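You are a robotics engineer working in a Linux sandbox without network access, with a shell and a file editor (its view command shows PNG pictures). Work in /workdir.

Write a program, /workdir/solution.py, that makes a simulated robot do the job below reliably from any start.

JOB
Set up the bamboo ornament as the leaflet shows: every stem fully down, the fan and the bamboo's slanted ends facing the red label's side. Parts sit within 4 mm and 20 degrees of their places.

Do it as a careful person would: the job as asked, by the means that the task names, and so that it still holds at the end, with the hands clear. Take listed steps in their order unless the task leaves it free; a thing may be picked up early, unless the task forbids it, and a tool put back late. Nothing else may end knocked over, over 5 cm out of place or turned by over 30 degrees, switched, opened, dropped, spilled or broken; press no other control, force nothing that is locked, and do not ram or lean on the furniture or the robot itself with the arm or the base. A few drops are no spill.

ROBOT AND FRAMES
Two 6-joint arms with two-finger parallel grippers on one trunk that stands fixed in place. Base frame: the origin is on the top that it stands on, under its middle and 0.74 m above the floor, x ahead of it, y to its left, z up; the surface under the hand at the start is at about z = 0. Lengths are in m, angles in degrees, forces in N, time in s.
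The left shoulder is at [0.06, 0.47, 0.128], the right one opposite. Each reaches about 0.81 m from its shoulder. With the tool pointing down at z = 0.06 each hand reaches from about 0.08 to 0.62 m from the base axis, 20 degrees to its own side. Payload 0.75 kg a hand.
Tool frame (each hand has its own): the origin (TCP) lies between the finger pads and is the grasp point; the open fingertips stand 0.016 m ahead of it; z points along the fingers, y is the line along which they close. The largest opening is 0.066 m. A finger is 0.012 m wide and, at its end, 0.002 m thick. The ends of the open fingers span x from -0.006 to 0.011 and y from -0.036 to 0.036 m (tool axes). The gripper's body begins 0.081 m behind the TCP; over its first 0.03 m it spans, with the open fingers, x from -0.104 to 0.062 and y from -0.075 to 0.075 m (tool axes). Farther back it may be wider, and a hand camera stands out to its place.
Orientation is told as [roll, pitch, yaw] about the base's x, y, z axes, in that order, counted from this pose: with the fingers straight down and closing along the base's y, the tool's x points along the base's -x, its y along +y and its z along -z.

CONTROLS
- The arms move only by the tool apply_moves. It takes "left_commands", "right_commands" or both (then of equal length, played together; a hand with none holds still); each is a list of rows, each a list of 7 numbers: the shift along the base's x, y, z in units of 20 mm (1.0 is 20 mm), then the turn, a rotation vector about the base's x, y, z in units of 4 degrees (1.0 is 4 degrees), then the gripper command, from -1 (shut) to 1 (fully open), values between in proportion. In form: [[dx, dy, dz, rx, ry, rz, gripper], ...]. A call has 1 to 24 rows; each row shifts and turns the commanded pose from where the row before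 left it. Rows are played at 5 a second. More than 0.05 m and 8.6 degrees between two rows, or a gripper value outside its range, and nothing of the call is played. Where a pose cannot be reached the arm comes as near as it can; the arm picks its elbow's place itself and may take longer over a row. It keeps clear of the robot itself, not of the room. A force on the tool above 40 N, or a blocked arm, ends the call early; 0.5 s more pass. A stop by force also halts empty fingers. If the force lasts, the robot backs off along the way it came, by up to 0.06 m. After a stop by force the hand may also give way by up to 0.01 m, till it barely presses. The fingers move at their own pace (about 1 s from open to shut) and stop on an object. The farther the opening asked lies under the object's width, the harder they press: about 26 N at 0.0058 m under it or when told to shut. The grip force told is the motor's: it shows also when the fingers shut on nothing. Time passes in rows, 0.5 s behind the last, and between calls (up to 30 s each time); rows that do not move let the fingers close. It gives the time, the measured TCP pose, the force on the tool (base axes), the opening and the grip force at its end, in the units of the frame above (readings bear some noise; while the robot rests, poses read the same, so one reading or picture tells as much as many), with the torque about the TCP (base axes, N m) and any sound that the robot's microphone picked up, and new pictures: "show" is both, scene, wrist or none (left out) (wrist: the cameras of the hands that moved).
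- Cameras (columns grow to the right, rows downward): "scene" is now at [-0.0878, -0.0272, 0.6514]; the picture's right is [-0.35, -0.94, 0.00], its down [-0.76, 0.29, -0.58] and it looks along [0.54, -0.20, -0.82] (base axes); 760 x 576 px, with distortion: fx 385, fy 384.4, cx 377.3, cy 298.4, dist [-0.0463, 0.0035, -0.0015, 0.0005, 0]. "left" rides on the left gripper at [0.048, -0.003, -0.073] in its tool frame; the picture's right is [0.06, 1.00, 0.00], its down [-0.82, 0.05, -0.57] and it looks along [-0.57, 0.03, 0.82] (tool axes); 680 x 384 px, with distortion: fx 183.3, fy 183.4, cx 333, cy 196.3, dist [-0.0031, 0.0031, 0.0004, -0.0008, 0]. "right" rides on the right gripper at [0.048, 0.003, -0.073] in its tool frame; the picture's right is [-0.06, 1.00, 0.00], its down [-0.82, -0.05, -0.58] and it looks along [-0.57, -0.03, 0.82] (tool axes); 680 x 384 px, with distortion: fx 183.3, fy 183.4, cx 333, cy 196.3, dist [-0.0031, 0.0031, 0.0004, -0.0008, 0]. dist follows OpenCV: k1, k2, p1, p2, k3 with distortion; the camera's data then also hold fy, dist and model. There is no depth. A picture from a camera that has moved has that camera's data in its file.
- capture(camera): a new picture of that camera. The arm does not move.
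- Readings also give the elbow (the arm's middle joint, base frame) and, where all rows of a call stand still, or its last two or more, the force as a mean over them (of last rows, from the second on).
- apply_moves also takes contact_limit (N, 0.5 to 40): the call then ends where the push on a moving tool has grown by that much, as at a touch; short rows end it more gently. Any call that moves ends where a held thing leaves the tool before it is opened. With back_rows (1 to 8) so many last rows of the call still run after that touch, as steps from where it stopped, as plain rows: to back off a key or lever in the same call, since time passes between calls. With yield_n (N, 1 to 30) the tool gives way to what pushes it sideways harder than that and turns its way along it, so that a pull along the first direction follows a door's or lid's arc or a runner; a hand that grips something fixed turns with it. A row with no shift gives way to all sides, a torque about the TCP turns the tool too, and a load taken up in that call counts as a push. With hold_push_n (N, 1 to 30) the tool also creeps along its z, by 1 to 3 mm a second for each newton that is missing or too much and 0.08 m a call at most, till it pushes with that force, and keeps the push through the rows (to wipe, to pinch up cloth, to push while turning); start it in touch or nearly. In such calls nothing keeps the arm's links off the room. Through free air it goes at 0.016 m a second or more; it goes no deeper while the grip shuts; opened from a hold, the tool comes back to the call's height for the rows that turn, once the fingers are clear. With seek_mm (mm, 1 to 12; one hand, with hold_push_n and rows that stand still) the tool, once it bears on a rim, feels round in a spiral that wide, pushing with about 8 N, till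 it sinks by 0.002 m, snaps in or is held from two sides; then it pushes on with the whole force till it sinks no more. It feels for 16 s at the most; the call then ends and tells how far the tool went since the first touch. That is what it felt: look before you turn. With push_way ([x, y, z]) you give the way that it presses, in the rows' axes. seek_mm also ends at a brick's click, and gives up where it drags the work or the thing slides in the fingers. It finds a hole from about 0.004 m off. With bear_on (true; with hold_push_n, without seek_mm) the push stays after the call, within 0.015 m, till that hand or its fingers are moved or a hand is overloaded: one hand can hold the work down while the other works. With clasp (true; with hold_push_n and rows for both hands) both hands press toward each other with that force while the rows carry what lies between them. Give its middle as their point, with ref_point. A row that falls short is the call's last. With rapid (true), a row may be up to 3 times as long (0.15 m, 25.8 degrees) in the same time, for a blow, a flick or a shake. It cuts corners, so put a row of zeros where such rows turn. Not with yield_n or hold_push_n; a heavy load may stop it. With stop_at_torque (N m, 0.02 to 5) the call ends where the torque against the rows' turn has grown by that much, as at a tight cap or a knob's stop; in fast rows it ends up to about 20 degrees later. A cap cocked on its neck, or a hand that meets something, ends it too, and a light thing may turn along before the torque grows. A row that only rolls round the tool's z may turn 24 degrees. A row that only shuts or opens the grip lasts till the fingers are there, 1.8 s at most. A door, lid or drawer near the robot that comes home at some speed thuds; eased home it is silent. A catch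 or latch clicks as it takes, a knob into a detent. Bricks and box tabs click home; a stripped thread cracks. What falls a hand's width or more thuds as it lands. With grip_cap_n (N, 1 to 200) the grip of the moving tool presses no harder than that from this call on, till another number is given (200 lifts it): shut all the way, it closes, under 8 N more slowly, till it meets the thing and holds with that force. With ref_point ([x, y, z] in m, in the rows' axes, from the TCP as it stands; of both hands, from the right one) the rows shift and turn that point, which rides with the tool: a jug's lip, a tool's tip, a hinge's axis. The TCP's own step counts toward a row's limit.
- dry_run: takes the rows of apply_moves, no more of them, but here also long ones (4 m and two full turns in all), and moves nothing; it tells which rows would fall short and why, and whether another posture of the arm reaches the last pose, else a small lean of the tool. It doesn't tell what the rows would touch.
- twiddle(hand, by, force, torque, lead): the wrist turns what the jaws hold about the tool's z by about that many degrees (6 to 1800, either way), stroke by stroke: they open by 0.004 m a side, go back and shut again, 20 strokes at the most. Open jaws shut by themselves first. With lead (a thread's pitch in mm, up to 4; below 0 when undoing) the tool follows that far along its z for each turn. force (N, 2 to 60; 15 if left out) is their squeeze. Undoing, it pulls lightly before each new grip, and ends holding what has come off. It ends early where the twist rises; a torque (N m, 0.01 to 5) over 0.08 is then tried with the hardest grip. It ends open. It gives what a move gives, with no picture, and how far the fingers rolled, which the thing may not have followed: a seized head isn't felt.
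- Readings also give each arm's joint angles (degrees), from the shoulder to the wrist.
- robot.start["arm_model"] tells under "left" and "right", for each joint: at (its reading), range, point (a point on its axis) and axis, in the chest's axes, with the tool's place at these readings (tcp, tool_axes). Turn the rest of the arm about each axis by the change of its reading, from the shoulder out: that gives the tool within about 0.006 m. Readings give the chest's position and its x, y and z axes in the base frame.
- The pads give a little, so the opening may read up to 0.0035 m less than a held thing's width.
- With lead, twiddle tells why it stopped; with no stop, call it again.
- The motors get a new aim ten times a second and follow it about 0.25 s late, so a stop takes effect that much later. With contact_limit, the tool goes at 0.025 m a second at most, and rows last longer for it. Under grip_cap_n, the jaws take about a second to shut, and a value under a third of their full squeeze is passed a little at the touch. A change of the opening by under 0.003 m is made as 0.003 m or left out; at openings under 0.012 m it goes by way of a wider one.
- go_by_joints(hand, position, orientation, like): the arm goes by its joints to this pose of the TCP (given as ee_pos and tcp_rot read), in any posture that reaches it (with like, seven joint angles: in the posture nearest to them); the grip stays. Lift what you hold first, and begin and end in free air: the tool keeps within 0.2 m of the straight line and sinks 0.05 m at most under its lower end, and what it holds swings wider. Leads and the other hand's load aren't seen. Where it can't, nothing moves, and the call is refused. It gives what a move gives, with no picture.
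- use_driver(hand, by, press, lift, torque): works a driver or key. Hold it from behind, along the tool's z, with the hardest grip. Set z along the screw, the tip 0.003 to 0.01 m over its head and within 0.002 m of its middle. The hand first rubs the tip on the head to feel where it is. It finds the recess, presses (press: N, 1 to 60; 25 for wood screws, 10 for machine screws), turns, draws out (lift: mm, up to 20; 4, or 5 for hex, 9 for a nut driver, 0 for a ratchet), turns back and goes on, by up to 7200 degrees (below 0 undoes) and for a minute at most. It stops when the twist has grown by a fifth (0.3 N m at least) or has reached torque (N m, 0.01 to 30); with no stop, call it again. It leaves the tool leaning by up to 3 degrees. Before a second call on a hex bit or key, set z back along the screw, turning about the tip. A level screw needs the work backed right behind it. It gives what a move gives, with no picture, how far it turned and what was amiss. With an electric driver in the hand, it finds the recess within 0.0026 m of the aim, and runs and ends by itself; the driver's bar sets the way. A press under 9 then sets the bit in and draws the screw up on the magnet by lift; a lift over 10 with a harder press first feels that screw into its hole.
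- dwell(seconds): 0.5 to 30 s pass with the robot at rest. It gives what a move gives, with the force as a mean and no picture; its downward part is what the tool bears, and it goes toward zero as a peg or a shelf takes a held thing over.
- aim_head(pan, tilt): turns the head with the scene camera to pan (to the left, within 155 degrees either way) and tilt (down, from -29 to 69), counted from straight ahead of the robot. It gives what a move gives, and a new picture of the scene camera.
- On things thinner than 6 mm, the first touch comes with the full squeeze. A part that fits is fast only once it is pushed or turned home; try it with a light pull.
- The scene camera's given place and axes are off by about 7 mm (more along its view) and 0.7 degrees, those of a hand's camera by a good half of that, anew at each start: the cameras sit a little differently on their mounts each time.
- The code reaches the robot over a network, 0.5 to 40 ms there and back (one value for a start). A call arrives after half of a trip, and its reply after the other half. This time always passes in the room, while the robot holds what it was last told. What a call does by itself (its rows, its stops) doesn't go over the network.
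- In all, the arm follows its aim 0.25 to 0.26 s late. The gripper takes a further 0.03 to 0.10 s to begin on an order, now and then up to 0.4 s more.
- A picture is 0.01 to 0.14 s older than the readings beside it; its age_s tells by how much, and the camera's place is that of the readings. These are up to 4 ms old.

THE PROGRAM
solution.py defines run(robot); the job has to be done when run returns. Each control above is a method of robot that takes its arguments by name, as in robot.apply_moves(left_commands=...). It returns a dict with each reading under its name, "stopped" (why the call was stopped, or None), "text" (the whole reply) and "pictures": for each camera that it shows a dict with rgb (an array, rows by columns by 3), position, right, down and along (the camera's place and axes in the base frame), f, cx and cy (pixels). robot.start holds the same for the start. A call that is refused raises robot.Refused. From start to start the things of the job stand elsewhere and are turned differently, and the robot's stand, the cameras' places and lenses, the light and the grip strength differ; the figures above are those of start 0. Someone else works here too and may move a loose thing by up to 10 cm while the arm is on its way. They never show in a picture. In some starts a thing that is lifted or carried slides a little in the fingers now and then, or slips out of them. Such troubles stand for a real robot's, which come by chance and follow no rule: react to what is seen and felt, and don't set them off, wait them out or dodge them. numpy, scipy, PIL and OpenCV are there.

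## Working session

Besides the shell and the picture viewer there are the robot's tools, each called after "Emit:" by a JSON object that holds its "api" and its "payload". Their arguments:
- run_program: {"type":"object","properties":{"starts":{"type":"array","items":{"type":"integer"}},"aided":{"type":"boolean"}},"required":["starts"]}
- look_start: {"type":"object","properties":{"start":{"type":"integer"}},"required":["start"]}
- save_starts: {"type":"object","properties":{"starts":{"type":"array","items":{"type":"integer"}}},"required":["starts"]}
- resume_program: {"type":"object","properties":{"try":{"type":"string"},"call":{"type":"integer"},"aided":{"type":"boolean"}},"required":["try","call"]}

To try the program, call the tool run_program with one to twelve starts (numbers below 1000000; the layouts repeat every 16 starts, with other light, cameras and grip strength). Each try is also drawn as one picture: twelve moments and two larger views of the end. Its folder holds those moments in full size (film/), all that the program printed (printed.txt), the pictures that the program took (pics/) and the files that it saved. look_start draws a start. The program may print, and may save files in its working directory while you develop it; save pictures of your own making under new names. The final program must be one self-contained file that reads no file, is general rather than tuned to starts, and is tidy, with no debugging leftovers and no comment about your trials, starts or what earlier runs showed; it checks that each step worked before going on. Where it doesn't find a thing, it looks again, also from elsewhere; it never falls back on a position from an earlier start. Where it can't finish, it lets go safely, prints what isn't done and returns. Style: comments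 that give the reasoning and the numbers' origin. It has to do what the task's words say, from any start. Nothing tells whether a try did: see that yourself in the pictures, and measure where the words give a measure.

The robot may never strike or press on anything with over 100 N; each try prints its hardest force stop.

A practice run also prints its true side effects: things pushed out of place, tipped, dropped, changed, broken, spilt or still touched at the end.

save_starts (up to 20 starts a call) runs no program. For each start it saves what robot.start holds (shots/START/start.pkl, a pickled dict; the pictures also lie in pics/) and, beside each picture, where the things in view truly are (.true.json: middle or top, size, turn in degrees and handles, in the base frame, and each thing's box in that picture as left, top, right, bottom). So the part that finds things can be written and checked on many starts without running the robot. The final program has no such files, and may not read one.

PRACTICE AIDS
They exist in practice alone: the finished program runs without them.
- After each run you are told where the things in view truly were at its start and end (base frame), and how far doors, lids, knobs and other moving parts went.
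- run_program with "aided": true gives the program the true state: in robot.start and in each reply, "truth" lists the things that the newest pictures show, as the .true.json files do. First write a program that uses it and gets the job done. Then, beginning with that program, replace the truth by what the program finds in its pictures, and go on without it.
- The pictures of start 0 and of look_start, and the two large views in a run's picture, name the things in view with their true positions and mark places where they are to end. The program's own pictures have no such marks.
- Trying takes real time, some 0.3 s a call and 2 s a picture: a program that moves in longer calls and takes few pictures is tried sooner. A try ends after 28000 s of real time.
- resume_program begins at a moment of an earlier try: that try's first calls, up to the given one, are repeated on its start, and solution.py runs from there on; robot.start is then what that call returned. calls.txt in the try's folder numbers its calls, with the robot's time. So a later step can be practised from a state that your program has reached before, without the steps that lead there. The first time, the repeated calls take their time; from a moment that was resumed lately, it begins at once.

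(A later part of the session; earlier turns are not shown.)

```bash
cd /workdir && cat src/g_find.py
```

```text
# ---------------------------------------------------------------- finding things by their colours

def bits_at(view, frames, points):
    """The view's colour bits (poses, points) where it shows these points of a thing."""
    seen_from = (inverse(view.camera) @ frames).astype(np.float32)
    x, y, z = (seen_from[:, i, :3] @ points.T + seen_from[:, i, 3:] for i in range(3))
    z = np.maximum(z, np.float32(1e-3))
    (fx, fy), (cx, cy), (width, height) = (
        v.tolist() for v in (view.lens.focal, view.lens.centre + 0.5, view.lens.size))
    return view.bits.ravel()[np.clip(y / z * fy + cy, 0, height - 1).astype(np.int32) * width
                             + np.clip(x / z * fx + cx, 0, width - 1).astype(np.int32)]


def agreement(look, frames, views, shown=None):
    """How well the views' colours bear out a thing at each of these poses: near 1 if each of its
    sections is seen in its colours, 0 if nothing is known, below 0 if they speak against it.
    Near views count most. `shown` may tell for each view which patches nothing else hides."""
    count, points = len(look.points), np.vstack([look.points, look.around])
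    right, wrong = np.zeros((2, len(frames), count), np.float32)
    filled, empty = np.zeros((2, len(frames), len(look.around)), np.float32)
    for n, view in enumerate(views):
        bits = bits_at(view, frames, points)
        bits, around = bits[:, :count], bits[:, count:]
        eyes = carry(inverse(frames), view.eye[None])[:, 0].astype(np.float32)
        distance = norm(eyes - look.points.mean(0))[:, None]
        trust = np.minimum(1, 0.22 / distance) ** 2
        facing = np.maximum(eyes @ look.areas.T - (look.points * look.areas).sum(1), 0) * (trust / distance)
        if shown is not None:
            facing *= shown[n]
        hit = bits & look.good > 0
        right += facing * hit
        wrong += facing * ((bits > 0) & ~hit & (bits & look.idle == 0))
        filled += trust * (around & look.colour > 0)
        empty += trust * ((around > 0) & (around & look.colour == 0))
    shares = (look.sections[:, None] == np.unique(look.sections)).astype(np.float32)
    shares /= norm(look.areas) @ shares
    right, wrong = right @ shares, wrong @ shares
    score = ((right - wrong) / (right + wrong + 0.04)).mean(1)
    if len(look.around):
        # A point beside the thing may lie before or behind it in most views, but not in all.
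        score -= 0.7 * np.clip((filled - 2 * empty) / (filled + empty + 0.1), 0, 1).mean(1)
    return score


class Guess:
    """What is expected of a pose before looking: a frame, and by how much (one sigma) it may be
    shifted along and turned about the axes of a pivot."""

    def __init__(self, frame, pivot, millimetres, degrees):
        self.frame, self.pivot = frame, pivot
        self.spread = np.r_[np.broadcast_to(millimetres, 3) * MM, np.broadcast_to(degrees, 3) * DEG]

    def frames(self, steps):
        """The poses that lie so many sigmas off."""
        return trued(self.pivot @ twist(steps * self.spread) @ inverse(self.pivot) @ self.frame)


def level_guess(frame, millimetres, degrees):
    return Guess(frame, frame, (millimetres, millimetres, 0), (0, 0, degrees))


def evolve(score, crowd, vary, rounds=12, size=150):
    """The best of a crowd that is thinned out and varied again and again, ever less."""
    scores = score(crowd)
    for scale, kept in zip(np.geomspace(1, 0.06, rounds), np.geomspace(size / 5, 4, rounds)):
        best = np.argsort(-scores)[:int(kept)]
        young = vary(crowd[np.resize(best, size)], scale)
        crowd, scores = np.concatenate([crowd[best], young]), np.r_[scores[best], score(young)]
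    return crowd[scores.argmax()]


def search_near(look, guess, views, rng, solids):
    """The pose near a guess that the colours bear out best, as steps of that guess."""
    shown = [view.sees(carry(guess.frame, look.points), solids) for view in views]

    def score(steps):
        return agreement(look, guess.frames(steps), views, shown) - 0.004 * (steps ** 2).sum(1)

    def vary(steps, scale):
        return steps + scale * rng.normal(0, 0.8, steps.shape) * (rng.random(steps.shape) < 0.6)

    return evolve(score, rng.normal(0, 1, (400, 6)) * np.linspace(0, 1.3, 400)[:, None], vary)


def search_level(look, views, places, yaws, rng):
    """The best pose on the table for a thing at or near one of the places (x, y), and its score."""
    def score(poses):
        return agreement(look, level_pose(*poses.T), views)

    def vary(poses, scale):
        return poses + scale * rng.normal(0, [10 * MM, 10 * MM, 8 * DEG], poses.shape)

    best = evolve(score, np.c_[places, yaws], vary)
    return level_pose(*best), score(best[None])[0]


# The space over the table in which parts are looked for, a point every centimetre.
SPACE = (grid(np.arange(-40, 680, 10), np.arange(-660, 260, 10), np.r_[8:160:12]) * MM).astype(np.float32)


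def likely_places(colour, views, others):
    """Points of SPACE, 2 cm apart, that most views show in this colour, the likeliest first."""
    right, wrong, hits = np.zeros((3, len(SPACE)), np.float32)
    for view in views:
        # Widened, as a thin thing would fall between the points.
        wide = cv2.dilate(view.bits & colour, np.ones((5, 5), np.uint8)) | view.bits & OPEN
        wide[[0, -1]] = wide[:, [0, -1]] = 0
        bits = lookup(wide, view.pixels(SPACE))
        hit, trust = bits & colour > 0, np.minimum(1, 0.22 / norm(SPACE - view.eye)) ** 2
        right, wrong, hits = right + trust * hit, wrong + trust * (bits == OPEN), hits + hit
    support = (right - 0.6 * wrong) / (right + wrong + 0.6) * (hits > 1)
    best = np.argsort(-support)[:8000]
    points = SPACE[best[support[best] > 0.1]]
    points, places = points[gaps(points, 0.0, others) > 5 * MM], []
    while len(points) and len(places) < 400:
        places.append(points[0])
        points = points[norm(points - points[0]) > 18 * MM]
    return np.array(places).reshape(-1, 3)


def lowest(kind, frames):
    """The height in mm of a part's lowest point."""
    return carry(frames, np.vstack([piece.points[::3] for piece in kind.look.pieces]))[..., 2].min(-1) / MM


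def leeway(kind, frames, solids):
    """The gap in mm between some solids and a part's axis, leaving out what may be in a hole."""
    core = np.outer(np.linspace(36, kind.length - 10, 6), Z) * MM
    return gaps(carry(frames, core), 0.0, solids).min(-1) / MM


def search_part(kind, views, places, others, base, rng):
    """The likeliest poses of a part whose colour is at one of the places, and their scores."""
    def rest(frames):
        """How far each is over what it could rest on (a top, a hole's floor), in mm."""
        on_base = np.abs(carry(inverse(base), frames[:, :3, 3])[:, :2]).max(1) < BASE_HALF * MM
        upright = frames[:, 2, 2] > 0.94
        floor = np.where(on_base, np.where(upright, HOLE_FLOOR, RIM_TOP), upright * STAND_FLOOR / 2)
        return lowest(kind, frames) - floor

    def score(frames):
        # It may also lean on something, so being off the ground costs little close to other things.
        over, gap = rest(frames), leeway(kind, frames, others)
        adrift = np.maximum(np.minimum(over, np.clip(gap, 8, 25)), -over)
        return agreement(kind.look, frames, views) - 0.015 * np.maximum(adrift - 3, 0) - 0.05 * np.maximum(4 - gap, 0)

    def vary(frames, scale):
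        # About the heart or about the foot, as either may be known better than the other.
        pivots = along(Z, rng.choice([0, kind.heart], len(frames)) * MM)
        steps = rng.normal(0, [5 * MM] * 2 + [8 * MM] + [10 * DEG] * 2 + [50 * DEG], (len(frames), 6))
        return frames @ pivots @ twist(scale * steps * (rng.random(steps.shape) < 0.5)) @ inverse(pivots)

    # It stands, or else it lies on its side or leans on something. The kale can stand on its head.
    found = []
    for tilts, count in ((0,), 600), ((45, 80, 85, 90, 180 if kind is KALE else 90), 1200):
        hearts = places[(rng.random(count) ** 2 * len(places)).astype(int)] + rng.normal(0, 4 * MM, (count, 3))
        frames = (shift(hearts) @ turn(Z, rng.uniform(0, 2 * np.pi, count))
                  @ turn(X, rng.choice(tilts, count) * DEG)
                  @ turn(Z, rng.uniform(0, 2 * np.pi, count)) @ along(Z, -kind.heart * MM))
        frames[::2, 2, 3] -= rest(frames[::2]) * MM
        found.append(evolve(score, frames, vary, rounds=13))
    return found, score(np.array(found))


# ---------------------------------------------------------------- measuring things by their outlines

def outline(look, frame, view):
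    """Points on a thing's outlines in a view, with a row for each: its place in the thing's
    frame, the outward direction in the picture, and its piece's roughness, colours and tint."""
    seen_from = inverse(view.camera) @ frame
    eye, rows, polygons = inverse(seen_from)[:3, 3], [np.zeros((0, 11))], []
    for piece in look.pieces:
        points = carry(seen_from, piece.points)
        pixels, shown = view.lens.pixels(points), points[:, 2] > 8 * MM
        if piece.normals is not None:
            shown &= (unit(eye - piece.points) * piece.normals).sum(1) > 0.12
            second = np.flatnonzero(shown & np.roll(shown, -1))
            first = (second + 1) % len(points)
        else:
            first = np.flatnonzero(shown)
            if len(first) > 2:
                first = first[cv2.convexHull(pixels[first].astype(np.float32), returnPoints=False)[:, 0]]
            second = np.roll(first, -1)
        if len(first) < 3:
            continue
        sides = pixels[second] - pixels[first]
        outward = unit(sides)[:, ::-1] * [1, -1]
        # A point every 2.5 pixels, as the middle of the piece is seen; 90 points at the most.
        pixel = norm(points.mean(0)) / view.lens.focal[0]
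        ends = np.r_[0, np.cumsum(np.minimum(
            norm(sides), norm(piece.points[second] - piece.points[first]) / pixel))]
        count = int(np.clip(ends[-1] / 2.5, 4, 90))
        at = np.interp((np.arange(count) + 0.5) * ends[-1] / count, ends, np.arange(len(ends)))
        side, share = at.astype(int), at[:, None] % 1
        hull = len(polygons) if piece.normals is None else -1
        rows.append(np.c_[piece.points[first[side]] * (1 - share) + piece.points[second[side]] * share,
                          outward[side], piece.colours[first[side]] & piece.colours[second[side]],
                          np.tile([piece.rough, *piece.tint, hull], (count, 1))])
        if hull >= 0:
            polygons.append((pixels[first], outward, piece.rough / pixel))
    rows = np.vstack(rows)
    pixels = view.lens.pixels(carry(seen_from, rows[:, :3]))
    keep = lookup(view.bits, pixels) > 0
    for n, (corners, outward, rough) in enumerate(polygons):
        inside = (pixels @ outward.T - (corners * outward).sum(1)).max(1) < 0.5 + rough
        keep &= ~inside | (rows[:, 10] == n) | (rows[:, 10] < 0)
    rows = rows[keep]
    return rows[:, :3], rows[:, 3:5], rows[:, 6], rows[:, 5].astype(np.uint16), rows[:, 7:10]


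ACROSS = np.arange(-15, 15.1, 0.5)  # pixels across an outline at which its edge is looked for


def edge_profiles(view, line, outward, colours, tint):
    """Along the line through each point of an outline: how sharply the picture changes, and how
    much that looks like the edge of this thing. Its colours help but are not a must, since a
    glossy skin mirrors its surroundings where it is seen at a slant."""
    sideways = (0.7 * outward[:, None, ::-1] * [1, -1]).astype(np.float32)
    rgb = sum(cv2.remap(view.rgb, line + n * sideways, None, cv2.INTER_LINEAR).astype(np.float32)
              for n in (-1, 0, 1)) / 3
    bits = lookup(view.bits, line)
    step = np.roll(rgb, 2, 1) - np.roll(rgb, -2, 1)
    change = np.where(colours[:, None], norm(step), np.maximum((step * tint[:, None]).sum(2), 0))
    own = bits & colours[:, None] > 0
    inside = sum(np.roll(own, n, 1) * 1.0 for n in (2, 3, 5)) / 3
    outside = sum(np.roll(own, -n, 1) * 1.0 for n in (3, 4, 6)) / 3
    contrast = change / (40 + np.minimum(np.roll(rgb, 3, 1), np.roll(rgb, -3, 1)).mean(2))
    likeness = np.tanh(1.5 * contrast) * np.where(colours[:, None], (0.3 + 0.8 * inside) * (1 - 0.75 * outside), 1)
    likeness *= ((change >= np.roll(change, 1, 1)) & (change > np.roll(change, -1, 1))
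                 & (np.roll(bits, 2, 1) > 0) & (np.roll(bits, -2, 1) > 0) & (np.abs(ACROSS) < 12.5))
    return change, likeness


Fit = namedtuple("Fit", "frame steps count merit")
# Merit tells how well an outline lies on edges: over 0.6 for a true fit, mostly under 0.45 for a false one.
FOUND, FAINT = 0.5, 0.27


class Fitter:
    """Fits a thing's outline to the edges in some views, near a guess. Solids may hide it.
    Edges that `known` things (look, frame) account for count for little: the rim of a hole is
    easily taken for the foot that hangs before it. Each view as a whole may be off by `wobble`."""

    Edges = namedtuple("Edges", "slopes magnify noise worth change likeness")

    def __init__(self, look, guess, views, solids, known=(), wobble=0.5 * MM):
        self.look, self.guess, self.views, self.solids, self.wobble = look, guess, views, solids, wobble
        self.explained = [view.edges_of(known) for view in views]

    def edges(self, steps):
        """A row for each outline point that shows at a pose. Its slopes tell how far it moves
        outward, in pixels, with each of the steps and with each view's wobble."""
        frames = self.guess.frames(steps + np.vstack([np.zeros(6), 0.01 * np.eye(6)]))
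        blocks = []
        for n, view in enumerate(self.views):
            traits = outline(self.look, frames[0], view)
            free = view.sees(carry(frames[0], traits[0]), self.solids) if len(traits[0]) else []
            if not np.any(free):
                continue
            points, outward, rough, colours, tint = (trait[free] for trait in traits)
            places = carry(frames, points)
            pixels = view.pixels(places)
            magnify = norm(view.pixels(places[0] + MM * unit(np.cross(
                places[0] - view.eye, outward[:, ::-1] * [1, -1] @ view.camera[:3, :2].T))) - pixels[0]) / MM
            slopes = np.zeros((len(points), 6 + 2 * len(self.views)))
            slopes[:, :6] = ((pixels[1:] - pixels[0]) * outward).sum(2).T / 0.01
            slopes[:, 6 + 2 * n:8 + 2 * n] = outward * self.wobble * magnify[:, None]
            line = (pixels[0][:, None] + outward[:, None] * ACROSS[:, None]).astype(np.float32)
            change, likeness = edge_profiles(view, line, outward, colours, tint)
            # Neighbouring points err alike, the more so on a ragged head: each counts for a share only.
            worth = np.where(rough < MM, 1 / 3, 1 / 12)
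            blocks.append((slopes, magnify, np.hypot(0.35, rough * magnify), worth, change,
                           likeness * (1 - 0.85 * lookup(self.explained[n], line))))
        return self.Edges(*map(np.concatenate, zip(*blocks))) if blocks else None

    @staticmethod
    def rewards(edges, width):
        """What each point gains by lying at each place on its line, if it may be off by `width`."""
        near = np.zeros(edges.likeness.shape)
        for n in range(-9, 10):
            near = np.maximum(near, np.roll(edges.likeness, n, 1) * np.exp(-0.5 * (n / 2 / width[:, None]) ** 2))
        return np.log1p(near / 0.25)

    def leap(self, steps, rng):
        """The best pose within the lines' reach, as far as the outline moves in proportion."""
        edges = self.edges(steps)
        if edges is None:
            return steps
        table = self.rewards(edges, np.hypot(edges.noise + 0.4, self.wobble * edges.magnify))
        slopes, starts = edges.slopes[:, :6], np.arange(len(table)) * len(ACROSS)

        def score(crowd):
            at = np.clip(2 * ((crowd - steps) @ slopes.T - ACROSS[0]) + 0.5, 0, len(ACROSS) - 1).astype(np.intp)
            return table.ravel()[starts + at] @ edges.worth - 0.5 * (crowd ** 2).sum(1)

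        def vary(crowd, scale):
            # By about as many pixels in every direction, unless the guess is narrower than that.
            spread = np.linalg.inv(np.eye(6) + slopes.T @ slopes / len(slopes) / (2.5 * scale) ** 2)
            return crowd + rng.normal(0, 1, crowd.shape) * rng.random((len(crowd), 1)) @ np.linalg.cholesky(spread).T

        return evolve(score, vary(np.tile(steps, (1500, 1)), 3), vary, size=300)

    def refine(self, steps=np.zeros(6), slack=1.2 * MM):
        """The fit nearest to a pose, which may be off by `slack`."""
        state = np.r_[steps, np.zeros(2 * len(self.views))]
        for reach in np.geomspace(slack, 0.3 * MM, 3):
            edges = self.edges(state[:6])
            if edges is None:
                return Fit(self.guess.frames(state[:6]), state[:6], 0, 0)
            rows, expected = np.arange(len(edges.noise)), edges.slopes[:, 6:] @ state[6:]
            width = np.hypot(edges.noise + 0.4, reach * edges.magnify)
            peak = (edges.likeness * np.exp(-0.5 * ((ACROSS - expected[:, None]) / width[:, None]) ** 2)).argmax(1)
            before, top, after = (edges.change[rows, np.clip(peak + n, 0, len(ACROSS) - 1)] for n in (-1, 0, 1))
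            found = ACROSS[peak] + 0.25 * np.clip((after - before) / (2 * top - before - after + 1e-6), -1, 1)
            slopes, offsets = edges.slopes / edges.noise[:, None], (found - expected) / edges.noise
            move, likeness = np.zeros(len(state)), edges.likeness[rows, peak]
            for tolerance in (width / edges.noise, (width / edges.noise + 1.5) / 2, 1.5):
                left = offsets - slopes @ move
                weight = edges.worth * np.minimum(1, 2 * likeness) / (1 + (left / tolerance) ** 2) ** 1.5
                normal = slopes.T * weight @ slopes + np.eye(len(state))
                move = np.linalg.solve(normal, slopes.T @ (weight * offsets) - state)
            state = state + move
        reward = np.log1p(likeness * np.exp(-0.5 * (left / 1.5) ** 2) / 0.25).mean()
        return Fit(self.guess.frames(state[:6]), state[:6], len(rows), reward - 0.006 * state @ state)

    def locate(self, rng, by_colour=False):
        """The best fit anywhere near the guess. A loose guess is first narrowed down by colour."""
        starts = [np.zeros(6)]
        if by_colour:
            starts.append(search_near(self.look, self.guess, self.views, rng, self.solids))
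        best = max((self.refine(self.leap(steps, rng)) for steps in starts), key=lambda fit: fit.merit)
        for _ in range(2):
            best = max(best, self.refine(self.leap(best.steps, rng)), key=lambda fit: fit.merit)
        return best


def part_guess(kind, frame, millimetres, degrees, turning):
    return Guess(frame, frame @ along(Z, kind.heart * MM), millimetres,
                 (degrees, degrees, turning if kind.faces else 0))


def best_views(views, points, count):
    """Those that have most of the points in the picture, and are nearest."""
    worth = np.array([view.covers(points).mean() / norm(view.eye - points.mean(0)) for view in views])
    return [views[n] for n in np.argsort(-worth)[:count] if worth[n] > 0]


def axis_points(kind, frame):
    return carry(frame, along(Z, np.linspace(25, kind.length, 5) * MM)[:, :3, 3])


def fit_standing(kind, frame, views, scene, others):
    """Fits a part near a frame. Few views leave its lean unsure, and a stem that is gripped askew
    jams in its hole. So standing plumb is tried as well, and taken unless it fits clearly worse.
    A fit that reaches into the table or into other things loses merit."""
    views = best_views(views, axis_points(kind, frame), 5)
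    fit = Fitter(kind.look, part_guess(kind, frame, 5, 7, 30), views, others).locate(scene.rng, by_colour=True)
    if fit.frame[2, 2] > 0.9:
        heart = carry(fit.frame, kind.heart * MM * Z[None])[0]
        floor = min((0, STAND_FLOOR, HOLE_FLOOR), key=lambda z: abs(z - fit.frame[2, 3] / MM))
        plumb = level_pose(*heart[:2], heading(fit.frame)) @ along(Z, floor * MM)
        other = Fitter(kind.look, part_guess(kind, plumb, (3, 3, 2), 1, 15), views, others).locate(scene.rng)
        if other.merit > fit.merit - 0.17:
            fit = other
    intrusion = max(-3 - lowest(kind, fit.frame), 0) + 3 * max(-leeway(kind, fit.frame, others), 0)
    return fit._replace(merit=fit.merit - 0.04 * intrusion)


def look_alikes(kind, frame):
    """The poses easily taken for this one: turned about its axis or, lying, end for end."""
    heart = along(Z, kind.heart * MM)
    rolls = np.arange(0, 360 / kind.faces, 90) if kind.faces else [0]
    return [frame @ heart @ turn(X, flip * DEG) @ turn(Z, roll * DEG) @ inverse(heart)
            for flip in ((0, 180) if frame[2, 2] < 0.5 else (0,)) for roll in rolls if flip or roll]


def find_part(kind, hint, views, scene):
    """Looks for a part at a hinted frame, if any, then anywhere among the things found so far. A
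    candidate found by colour has to be borne out by its outline. Gives the best Fit, or None."""
    others = scene.things()
    fits = [] if hint is None else [fit_standing(kind, hint, views, scene, others)]
    rest = [view.without(scene.standing()) for view in views]
    places = likely_places(kind.colour, rest, others + FIXED)
    for _ in range(4):
        if not len(places) or any(fit.merit > 0.8 * kind.plain and fit.count > 40 for fit in fits):
            break
        near = norm(places - places[0]) < 0.13
        frames, scores = search_part(kind, rest, places[near][:30], others + FIXED, scene.base, scene.rng)
        for frame, score in zip(frames, scores):
            if score > max(0, scores.max() - 0.15):
                fits.append(fit_standing(kind, frame, views, scene, others))
        places = places[~near]

    def best():
        return max((fit for fit in fits if fit.count > 40), key=lambda fit: fit.merit, default=None)

    if best() and (best().merit < kind.plain or best().frame[2, 2] < 0.5):
        fits += [fit_standing(kind, frame, views, scene, others) for frame in look_alikes(kind, best().frame)]
    return best()


def find_block(look, views, middle, reach, scene, solids):
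    """Looks for the base or a stand within reach of a point. Gives a Fit."""
    rng = scene.rng
    frame, _ = search_level(look, views, middle[:2] + rng.uniform(-reach, reach, (2500, 2)),
                            rng.uniform(-np.pi, np.pi, 2500), rng)
    views = best_views(views, carry(frame, look.points[::5]), 5)
    return Fitter(look, level_guess(frame, 5, 5), views, solids).locate(rng)


def find_stands(views, scene):
    """Looks for a stand under each upright part that is in none yet."""
    for part in scene.standing():
        foot = part.point([0]) * [1, 1, 0]
        if part.upright and gaps(foot, 0.0, scene.things(part))[0] > 0:
            fits = {half: find_block(look, views, foot[0], 60 * MM, scene, scene.things())
                    for half, look in STANDS.items()}
            half, fit = max(fits.items(), key=lambda item: item[1].merit)
            stand = block(fit.frame, *half, STAND_TOP)
            if fit.merit > FOUND and stand.distance(foot + 10 * MM * Z)[0] < -5 * MM:
                scene.stands[half] = stand


def stand_stays(half, views, scene, millimetres):
    """Whether the views leave it open that a stand is still within about so many mm of its place."""
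    stand = scene.stands[half]
    guess = level_guess(stand.frame @ along(Z, -STAND_TOP / 2 * MM), millimetres, 0.8 * millimetres)
    hiding = [solid for solid in scene.things() if solid is not stand] + scene.loads()
    return not belied(Fitter(STANDS[half], guess, views, hiding).locate(scene.rng))


def track_stands(views, scene):
    """Follows a stand that has been moved. One that is seen nowhere still counts as in its place."""
    for half, stand in scene.stands.items():
        if not stand_stays(half, views, scene, 2):
            hiding = [solid for solid in scene.things() if solid is not stand]
            fit = find_block(STANDS[half], views, stand.frame[:3, 3], 0.13, scene, hiding)
            if borne_out(fit):
                scene.stands[half] = block(fit.frame, *half, STAND_TOP)


def find_leaflet(views, scene):
    """It leans at the table's far side and faces the robot."""
    rng = scene.rng
    frame, score = search_level(LEAFLET_LOOK, views, rng.uniform([0.3, -0.5], [0.65, 0.2], (3000, 2)),
                                rng.uniform(-130, -50, 3000) * DEG, rng)
    return frame if score > 0.3 else None


def borne_out(fit):
    return fit.merit > FOUND and fit.count > 30


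def belied(fit):
    return fit.merit < 0.42 and fit.count > 40


def absent(part, fit, views, scene):
    """Whether both a fit near its place and the colours there speak against a part."""
    look, solids = part.kind.look, scene.things(part)
    shown = [view.sees(carry(part.frame, look.points), solids) for view in views]
    return belied(fit) and agreement(look, part.frame[None], views, shown)[0] < 0.1


def track_base(views, scene):
    """Follows the base if it has been nudged or moved, and then corrects each view's camera by
    it, so that what is measured in them is true to the base's holes."""
    hiding = scene.things(base=False) + scene.loads()
    fit = Fitter(BASE_LOOK, level_guess(scene.base, 2, 1), views, hiding).refine(slack=4 * MM)
    if fit.count > 60 and fit.merit < 0.75:  # the base's outline is plainer than any part's
        other = find_block(BASE_LOOK, views, scene.base[:3, 3], 0.13, scene, hiding)
        if borne_out(other) and other.merit > fit.merit + 0.15:
            fit = other
    if borne_out(fit):
        scene.move_base(fit.frame)
    for view in views:
        seen = Fitter(BASE_LOOK, Guess(scene.base, view.camera, 0.8, 0.25), [view], hiding, wobble=0).refine()
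        if borne_out(seen):
            view.camera = scene.base @ inverse(seen.frame) @ view.camera
    return borne_out(fit)


def swing_way(part):
    """The direction in which a held part's foot moves if it swings about the line between the pads."""
    return unit(np.cross(part.holder.tool[:3, 1], part.frame[:3, 2]))


def swing_shows(part, view, solids):
    """Whether a view has a held part's lower stem in sight, and from across the way it can swing."""
    stem = part.point([4, 17, 30])
    return (view.covers(stem) & view.sees(stem, solids) & (np.abs(unit(stem - view.eye) @ swing_way(part)) < 0.8)).any()


def grip_guess(part, scale, swing):
    """A held part may have slid along the pads, and swung by so many degrees."""
    axis, across = part.frame[:3, 2], swing_way(part)
    pivot = pose(np.c_[across, np.cross(axis, across), axis],
                 part.point((part.holder.tool[:3, 3] - part.point(0)) @ axis / MM))
    return Guess(part.frame, pivot, (min(0.7 * swing, 7.5), 1.4 * scale, 3 * scale),
                 (1.6 * scale, swing, 6 * scale if part.kind.faces else 0))
```

```bash
cd /workdir && cat src/f_scene.py src/d_arm.py
```

```text
# ---------------------------------------------------------------- what stands on the table

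class Part:
    def __init__(self, kind, frame=None):
        self.kind = kind
        self.place = frame  # its frame, unless it is held; while it is lost, its last known one
        self.lost = frame is None
        self.holder = None  # the Arm that has it; then `grip` is its frame in the tool's
        self.grip = None

    @property
    def frame(self):
        return self.holder.tool @ self.grip if self.holder else self.place

    def put(self, frame):
        self.place, self.lost = trued(frame), False
        if self.holder:
            self.grip = inverse(self.holder.tool) @ self.place

    def pass_to(self, arm):
        """Notes that this arm now has it, or none."""
        frame = self.frame
        if self.holder:
            self.holder.load = None
        self.holder = arm
        if arm:
            arm.load, arm.held_width = self, arm.width
        self.put(frame)

    def balls_in(self, frame):
        balls = self.kind.balls()
        return np.c_[carry(frame, balls[:, :3]), balls[:, 3]]

    def point(self, height):
        """A point of its axis, so many mm over its foot."""
        return self.frame[:3, 3] + np.multiply.outer(np.multiply(height, MM), self.frame[:3, 2])

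    @property
    def upright(self):
        return self.frame[2, 2] > 0.94


TABLE = Solid(ORIGIN, (-1000, 1500), (-1500, 1500), (-200, 0))
# The robot's own mast and arm bases, and the neighbouring work place with its leads, boxes and
# chart, which is simply kept out of. It starts 0.15 m to the robot's left at the nearest.
FIXED = [cylinder(ORIGIN, 58, (0, 60)), cylinder(shift([-0.01, 0, 0]), 45, (0, 300)),
         Solid(ORIGIN, (-160, 20), (-70, 70), (300, 750))]
for _shoulder in SHOULDERS.values():
    FIXED += [cylinder(shift(_shoulder * [1, 1, 0]), 112, (0, 22)),
              cylinder(shift(_shoulder * [1, 1, 0]), 72, (0, 160))]
NEIGHBOUR = [Solid(ORIGIN, (150, 410), (185, 900), (0, 16)),
             Solid(ORIGIN, (390, 800), (150, 900), (0, 105)),
             Solid(ORIGIN, (500, 800), (270, 900), (0, 330))]
# Till the table has been looked over, all of it counts as covered with things as high as a
# sprig in its stand, its middle as high as the tall bamboo, and its far side as the leaflet.
UNSEEN = [Solid(ORIGIN, (-50, 800), (-750, 200), (0, 135)),
          Solid(ORIGIN, (120, 800), (-300, 200), (0, 195)),
          Solid(ORIGIN, (470, 800), (-550, 150), (0, 270))]


class Scene:
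    def __init__(self):
        self.rng = np.random.default_rng(0)
        self.base = None      # its pose
        self.leaflet = None   # its pose
        self.stands = {}      # a solid for each of STANDS
        self.parts = [Part(kind) for kind in ORDER]
        self.unseen = UNSEEN  # where there may be things not yet found
        self.sought = []      # the parts that the last search did not find

    @property
    def unsure(self):
        """Whether a part has gone missing and has not been looked for since."""
        return any(part.lost and part not in self.sought for part in self.parts)

    def mind_the_lost(self):
        """Keeps the arms above wherever a lost part may be: within 0.2 m of its last place, since
        things are moved by 0.1 m and may roll on, or anywhere if it was never seen."""
        self.sought = [part for part in self.parts if part.lost]
        self.unseen = UNSEEN[-1:] if self.leaflet is None else []
        for part in self.sought:
            height = (0, part.kind.length + STAND_FLOOR)
            self.unseen.append(Solid(ORIGIN, (-50, 800), (-750, 200), height) if part.place is None
                               else cylinder(shift(part.place[:3, 3] * [1, 1, 0]), 200, height))

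    def standing(self, without=None):
        """The parts whose places are known and that no hand holds."""
        return [part for part in self.parts if not (part is without or part.lost or part.holder)]

    def things(self, without=None, base=True):
        """The solids of all that has been found, which may hide something or be in the way."""
        found = list(self.stands.values())
        if base and self.base is not None:
            found.append(block(self.base, BASE_HALF, BASE_HALF, RIM_TOP))
        if self.leaflet is not None:
            found += leaflet_solids(self.leaflet)
        return found + [solid for part in self.standing(without) for solid in part.kind.solids(part.frame)]

    def loads(self):
        return [solid for part in self.parts if part.holder for solid in part.kind.solids(part.frame)]

    def looks(self, without=None):
        return [(BASE_LOOK, self.base)] + [(part.kind.look, part.frame) for part in self.standing(without)]

    def obstacles(self, without=None):
        return self.things(without) + FIXED + NEIGHBOUR + self.unseen + [TABLE]

    def around(self, part):
        """The obstacles to taking a part up. The fingers must come close to the table and to what
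        the part lies on, so these count as 5 mm lower."""
        level = max(part.frame[2, 3], 1 * MM)
        return [solid.lowered(5 * MM) if solid.frame[2, 3] + solid.extent[2] < level else solid
                for solid in self.obstacles(part)]

    def seat(self, hole):
        """The frame of a part that stands fully down in a hole."""
        return self.base @ shift([*HOLES[hole], HOLE_FLOOR * MM])

    def hole_of(self, part):
        """The number of the base's hole that a part stands in, or None."""
        if part.lost or part.holder or not part.upright:
            return None
        foot = carry(inverse(self.base), part.point([0]))[0]
        apart = norm(HOLES - foot[:2])
        return apart.argmin() if apart.min() < 12 * MM and foot[2] < (BASE_TOP - 5) * MM else None

    def part_in(self, hole):
        return next((part for part in self.parts if self.hole_of(part) == hole), None)

    def move_base(self, frame):
        for part in self.parts:
            if self.hole_of(part) is not None:
                part.put(frame @ inverse(self.base) @ part.frame)
        self.base = frame

    def done(self, hole):
        """Whether the hole's part is in it, within the job's 4 mm and 20 degrees less a reserve
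        for the error in measuring."""
        part = self.part_in(hole)
        if part is None or part.kind is not ORDER[hole]:
            return False
        off = carry(inverse(self.seat(hole)), part.point([part.kind.length / 2]))[0] / MM
        turned = wrapped((heading(part.frame) - heading(self.base)) * part.kind.faces)
        return (norm(off[:2]) < 3.3 and off[2] < part.kind.length / 2 + 3.5
                and abs(turned) <= 14 * DEG * part.kind.faces)


def leaflet_solids(frame):
    return [Solid(frame @ turn(X, -LEAFLET_LEAN), (-LEAFLET_HALF, LEAFLET_HALF), (0, 40),
                  (0, LEAFLET_SLOPE)),
            Solid(frame, (-LEAFLET_HALF, LEAFLET_HALF), (60, 195), (0, 110))]


# ---------------------------------------------------------------- moving an arm

class Arm:
    """One arm. Its readings are off by some mm and degrees; `errors` holds what explains that:
    six joint offsets, a shift of the shoulder, and a shift and a turn of the camera on its mount.
    Everything outside this class is in true poses and true joint angles."""

    ERROR_SIZES = np.r_[np.array([1, 0.5, 0.5, 2.5, 1.5, 2.5]) * DEG, [2.5 * MM] * 3,
                        [3 * MM] * 3, [0.4 * DEG] * 3]
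    LEVERS = np.array([0.6, 0.6, 0.5, 0.25, 0.3, 0.13])  # how far each joint moves the hand, m/rad
    # A joint sags under its command by this much for each metre of lever that the arm's weight has
    # on it, and friction holds it till the command leads it by SLACK (both from logged moves; the
    # slack on the low side, as too much of it would make the joint overshoot).
    SOFTNESS = np.array([0, 2.15, 2.0, 4.5, 2.3, 0]) * DEG
    SLACK = np.array([0.22, 0.55, 0.38, 0.05, 0.05, 0.28]) * DEG

    def __init__(self, robot, side, scene):
        self.robot, self.side, self.scene = robot, side, scene
        self.other, self.errors = None, np.zeros(len(self.ERROR_SIZES))
        self.opening = WIDEST  # as told to the fingers
        self.load = None       # the Part in the fingers
        self.held_width = 0    # their opening when they took it
        self.ahead = []        # tool poses that it is about to take; the other arm keeps off them
        self.shunned = []      # postures in which a step has gone wrong
        # The robot keeps the hand, taken as wide open, out of this (mapped with dry_run).
        self.guard = cylinder(shift(SHOULDERS[side] * [1, 1, 0]), 119, (0, 88))
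        self.take_reading(robot.start)
        self.lead = np.zeros(6)  # where each joint's command lies within its slack
        picture = robot.start["pictures"][side]
        axes = np.array([picture["right"], picture["down"], picture["along"]]).T
        camera = pose(Rotation.from_matrix(axes).as_matrix(), picture["position"])
        self.mount = inverse(self.reading[1]) @ camera
        self.lens = Lens(picture)

    def take_reading(self, reply):
        joints = np.delete(reply[self.side + "_joint angles"], 2) * DEG
        if self.side == "left":
            joints *= [-1, 1, 1, -1, 1, -1]  # its rolling joints count the other way
        rotation = Rotation.from_euler("xyz", reply[self.side + "_tcp_rot"], degrees=True)
        self.reading = joints, pose(rotation.as_matrix() @ np.diag([-1, 1, -1]),
                                    reply[self.side + "_ee_pos"])
        self.width = reply[self.side + "_gripper_width"]
        self.force = np.array(reply[self.side + "_wrist_force"])

    def true_tool(self, joints, read_tool, errors):
        shoulder = SHOULDERS[self.side]
        return (links(joints + errors[:6], shoulder + errors[6:9])[0]
                @ inverse(links(joints, shoulder)[0]) @ read_tool)

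    @property
    def shoulder(self):
        return SHOULDERS[self.side] + self.errors[6:9]

    @property
    def camera(self):
        """The camera's pose on the tool."""
        return self.mount @ twist(self.errors[9:])

    @property
    def tool(self):
        return self.true_tool(*self.reading, self.errors)

    @property
    def q(self):
        return posture(self.tool, self.shoulder)[0]

    def on_tool(self):
        """The balls that ride on the tool as it is now, its load among them."""
        balls = gripper_balls(self.width)
        return np.vstack([balls, self.load.balls_in(self.load.grip)]) if self.load else balls

    def balls(self, tools, on_tool):
        """Centres and radii of the arm in all of these poses together."""
        centres, radii = arm_balls(posture(np.array(tools), self.shoulder)[0], self.shoulder, on_tool)
        return centres.reshape(-1, 3), np.tile(radii, len(tools))

    def claim(self):
        """The room that the other arm has to leave to this one."""
        return self.balls([self.tool] + self.ahead, self.on_tool())

    def screen(self, ahead=()):
        """What of it may hide something from the other arm's camera."""
        return self.balls([self.tool, *ahead], gripper_balls(self.width))

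    def clearance(self, q, on_tool=None, solids=None, shun_other=True):
        """The least gap to anything in postures q. Parts far from the TCP count as a little
        bigger, since a degree or two of sag moves them more."""
        on_tool = self.on_tool() if on_tool is None else on_tool
        centres, radii = arm_balls(q, self.shoulder, on_tool)
        count = len(on_tool)
        radii[:count] += 0.03 * norm(on_tool[:, :3])
        gap = gaps(centres, radii, self.scene.obstacles() if solids is None else solids,
                   self.other.claim() if shun_other else None).min(-1)
        own = norm(centres[..., :count:3, None, :] - centres[..., None, -4:, :])
        read_tool, hand = links(q - self.errors[:6], SHOULDERS[self.side])[0], gripper_balls(WIDEST)
        return np.min([gap, (own - radii[:count:3, None] - radii[-4:]).min((-1, -2)),
                       gaps(carry(read_tool, hand[:, :3]), hand[:, 3], [self.guard]).min(-1)], 0)

    def call(self, control, **arguments):
        try:
            reply = getattr(self.robot, control)(**arguments)
        except self.robot.Refused as refusal:
            raise Trouble(f"the robot refused a move: {refusal}") from None
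        self.take_reading(reply)
        self.other.take_reading(reply)
        return reply

    def sag(self, q):
        """The weight counts as one part at the hand's middle and 0.35 of that at the elbow."""
        tool, elbow, wrist = links(q[:, None] + 1e-4 * np.vstack([np.zeros(6), np.eye(6)]), self.shoulder)
        height = 0.35 * elbow[..., 2] + wrist[..., 2] + 0.1 * tool[..., 2, 2]
        return self.SOFTNESS * (height[:, 1:] - height[:, :1]) / 1e-4

    def follow(self, postures, picture=False):
        """Moves through these postures. The rows count from where the arm is read to be, and allow
        for the change in its sag. Where a joint turns round, its command crosses the slack at once."""
        path, leads = np.vstack([self.q, postures]), [self.lead]
        for step in np.diff(path, axis=0):
            leads.append(np.clip(leads[-1] + 10 * step, -self.SLACK, self.SLACK))
        aims = links(path + leads + self.sag(path) - self.errors[:6], SHOULDERS[self.side])[0]
        rows = []
        for step in difference(aims[:-1], aims[1:]) / ([20 * MM] * 3 + [4 * DEG] * 3):
            count = int(max(norm(step[:3]) / 2.4, norm(step[3:]) / 2.1)) + 1  # within a row's limits
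            rows += [[*map(float, step / count), self.grip_command]] * count
        self.lead = np.zeros(6)
        view = self.play(rows, picture)
        # A joint that has not stirred has taken up its part of the move in its slack.
        stuck = np.abs(self.q - path[0]) < 0.15 * DEG
        self.lead = np.clip(leads[-1] + stuck * (path[-1] - self.q), -self.SLACK, self.SLACK)
        return view

    @property
    def grip_command(self):
        return float(np.clip(2 * self.opening / WIDEST - 1, -1, 1))

    def still(self, count):
        return [[0.0] * 6 + [self.grip_command]] * count

    def play(self, rows, picture=False):
        """Plays rows; gives a View from their end if asked. A stop, or a load lost, is Trouble."""
        rows = rows + self.still(2 if picture else 0)
        for first in range(0, len(rows), 24):
            last = first + 24 >= len(rows)
            reply = self.call("apply_moves", show="wrist" if picture and last else "none",
                              **{self.side + "_commands": rows[first:first + 24]})
            if reply["stopped"]:
                raise Trouble(f"the {self.side} arm was stopped: {reply['stopped']}")
            if self.load and self.emptied():
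                raise Trouble(f"the {self.load.kind.name} has slipped out of the fingers")
        return View(self, reply) if picture else None

    def look(self):
        return self.play([], picture=True)

    def line(self, goal, step=10 * MM):
        """Postures that take the tool straight to a pose."""
        start = self.tool
        way = difference(start, goal)
        count = int(np.ceil(max(norm(way[:3]) / step, norm(way[3:]) / (5 * DEG), 1)))
        steps = twist(np.linspace(0, 1, count + 1)[1:, None] * way)
        poses = pose(steps[:, :3, :3] @ start[:3, :3], steps[:, :3, 3] + start[:3, 3])
        return posture(poses, self.shoulder)[0]

    def glide(self, goal, picture=False):
        return self.follow(self.line(goal), picture)

    def nudge(self, offset):
        self.glide(shift(offset) @ self.tool)

    def settle(self, goal, within):
        """Works the tool in on a pose, as friction leaves it short. `within`: mm along its axes."""
        before = np.inf
        for _ in range(5):
            miss = difference(ORIGIN, inverse(goal) @ self.tool)
            if (np.abs(miss[:3]) < np.multiply(within, MM)).all() and norm(miss[3:]) < 1.5 * DEG:
                return
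            if norm(miss[:3]) > max(0.8 * before, 8 * MM):
                raise Trouble(f"something holds the {self.side} hand up")
            before = norm(miss[:3])
            self.glide(goal)

    def lift(self, offset):
        """Moves by an offset, and on along it till the readings show that it has got there."""
        goal, way = self.tool[:3, 3] + offset, unit(offset)
        for _ in range(3):
            left = (goal - self.tool[:3, 3]) @ way
            if left < 3 * MM:
                return
            self.nudge(left * way)

    def touch_down(self):
        """Goes straight down till it meets something, by 0.36 m at the most."""
        rows = [[0, 0, -0.75, 0, 0, 0, self.grip_command]] * 24
        self.call("apply_moves", show="none", contact_limit=6, **{self.side + "_commands": rows})

    def set_opening(self, opening):
        if abs(opening - self.opening) > 1 * MM:
            self.opening = min(opening, WIDEST)
            self.play(self.still(1))

    def grips(self, width):
        """Whether the shut fingers have met something about that wide. The pads give up to 3.5 mm,
        and a sprig's head is thinner in places than its outline."""
        return width - 9 * MM < self.width < width + 4 * MM

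    def emptied(self):
        """Whether the fingers have lost their hold; on a good one they close by 1.2 mm at most."""
        return self.width < max(self.held_width - 4 * MM, 0.4 * MM)

    def clear_of(self, tool, least=0.0):
        """The pose nearest to the given one, and at least so much higher, that has 15 mm of room
        all round and a straight way to it that is nowhere tighter than there."""
        offsets = np.vstack([grid([-1, 0, 1], [-1, 0, 1], [0]) * side + height * Z for side in (10 * MM, 22 * MM)
                             for height in np.r_[0, 6, 12:140:16] * MM + least]
                            + [np.outer(np.r_[15:100:15] * -MM, tool[:3, 2]) + least * Z])
        q, room = posture(along(offsets, np.linspace(0, 1, 7)) @ tool, self.shoulder)
        gap = self.clearance(q)
        lack = (np.maximum(15 * MM - gap[-1], 0) + 3 * np.maximum(gap[0] - gap.min(0), 0)
                + np.maximum(np.minimum(room[0], 0) - room.min(0), 0))
        return shift(offsets[(norm(offsets) + 15 * lack).argmin()]) @ tool

    def get_clear(self):
        for enough in (10 * MM, 4 * MM, 0):
            if self.clearance(self.q) < enough:
                self.glide(self.clear_of(self.tool))

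    def route(self, goal, rng):
        """Postures from here to a goal, joined by straight runs in the joints that keep clear of
        everything. A tree of runs grows from either end toward random stops till the two meet."""
        ends = np.array([self.q, goal])
        on_tool, solids = self.on_tool(), self.scene.obstacles()
        at_ends = self.clearance(ends, on_tool, solids)
        if at_ends[1] < 0 or (goal < LOWEST - 3 * DEG).any() or (goal > HIGHEST + 3 * DEG).any():
            raise NoWay(f"the {self.side} arm cannot be where it should go")

        def reach(a, b):
            """Gives b if the run from a to b is free, else a posture short of what blocks it.
            Near its ends a way may be as tight as they are; it has to open up from there."""
            q = np.linspace(a, b, int(np.abs(b - a) @ self.LEVERS / (15 * MM)) + 3)
            away = norm((q[:, None] - ends) * self.LEVERS)
            needed = np.minimum((at_ends - 3 * MM + 0.06 * care * away).min(1), care * 18 * MM)
            blocked = self.clearance(q, on_tool, solids) < needed
            return q[int(0.7 * blocked.argmax())] if blocked.any() else b

        def grow(tree, stop):
            way = min(tree, key=lambda way: norm((way[-1] - stop) * self.LEVERS))
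            tree.append(way + [reach(way[-1], stop)])
            return tree[-1]

        def shortened(way):
            for _ in range(50):
                a, b = np.sort(rng.integers(0, len(way) - 1, 2))
                cut = [way[n] + rng.choice([n == b, rng.random()]) * (way[n + 1] - way[n]) for n in (a, b)]
                if a < b and reach(*cut) is cut[1]:
                    way = way[:a + 1] + cut + way[b + 1:]
                    way = [q for q, before in zip(way, [np.inf] + way) if norm(q - before) > 1e-6]
            return np.array(way)

        care = 1
        if reach(ends[0], goal) is goal:
            return ends
        # The stops lie around the straight way, mostly above it, and ever farther out. From under
        # the other arm the only way out may be backward, so some lie behind the tool.
        count = 600
        share = np.clip(rng.uniform(-0.4, 1.4, (count, 1)), 0, 1)
        size, spread = rng.uniform(0.1, 1, (count, 1)), np.linspace(0.5, 3, count)[:, None]
        tools = links(ends[0] * (1 - share) + ends[1] * share, self.shoulder)[0]
        up = np.where(rng.random((count, 1)) < 0.2, -tools[:, :3, 2], Z)
        tools[:, :3, 3] += size * (spread * rng.normal(0, 0.05, (count, 3)) + 0.2 * up)
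        tools = tools @ twist(size * spread * rng.normal(0, [0] * 3 + [0.25] * 3, (count, 6)))
        trees = [[ends[0]]], [[ends[1]]]
        for n, stop in enumerate(np.clip(posture(tools, self.shoulder)[0], LOWEST, HIGHEST)):
            care = np.interp(n, [200, count], [1, 0.4])  # a tight way is better than none
            first = grow(trees[n % 2], stop)
            second = grow(trees[1 - n % 2], first[-1])
            if second[-1] is first[-1]:
                way = first + second[-2::-1]
                return shortened(way[::-1] if n % 2 else way)
        raise NoWay(f"no free way for the {self.side} arm")

    def travel(self, goal, picture=False):
        """Goes to a posture around the obstacles, slowly at both ends and where it is tight."""
        self.get_clear()
        way = self.route(goal, self.scene.rng)
        fine = np.vstack([np.linspace(a, b, 30)[1:] for a, b in zip(way, way[1:])])
        fine = np.vstack([way[:1], fine])
        tools = links(fine, self.shoulder)[0]
        steps = difference(tools[:-1], tools[1:])
        # A row is at most 32 mm, 7.5 degrees of the tool and 10 degrees of any joint.
        rows = np.max([norm(steps[:, :3]) / (32 * MM), norm(steps[:, 3:]) / (7.5 * DEG),
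                       np.abs(np.diff(fine, axis=0)).max(1) / (10 * DEG)], 0)
        time = np.r_[0, np.cumsum(rows * np.interp(self.clearance(fine[1:]), [18 * MM, AMPLE], [1.7, 1]))]
        pace = np.minimum(1, 0.4 * (1 + np.arange(int(time[-1]) + 3)))
        pace = np.minimum(pace, pace[::-1])
        ticks = np.cumsum(pace) / pace.sum() * time[-1]
        postures = np.stack([np.interp(ticks, time, joint) for joint in fine.T], 1)
        return self.follow(postures, picture)

    def park(self):
        """Goes high over its own side of the table, out of the other arm's way."""
        tool = shift([0.27, SHOULDERS[self.side][1], 0.36]) @ tool_facing(0, 0)
        goal = posture(tool, self.shoulder)[0]
        if np.abs(goal - self.q).max() > 6 * DEG:
            self.travel(goal)

    def make_room(self):
        """Sends the other arm away. If this one bars its way, this one goes first."""
        try:
            self.other.park()
        except NoWay:
            self.park()
            self.other.park()
```

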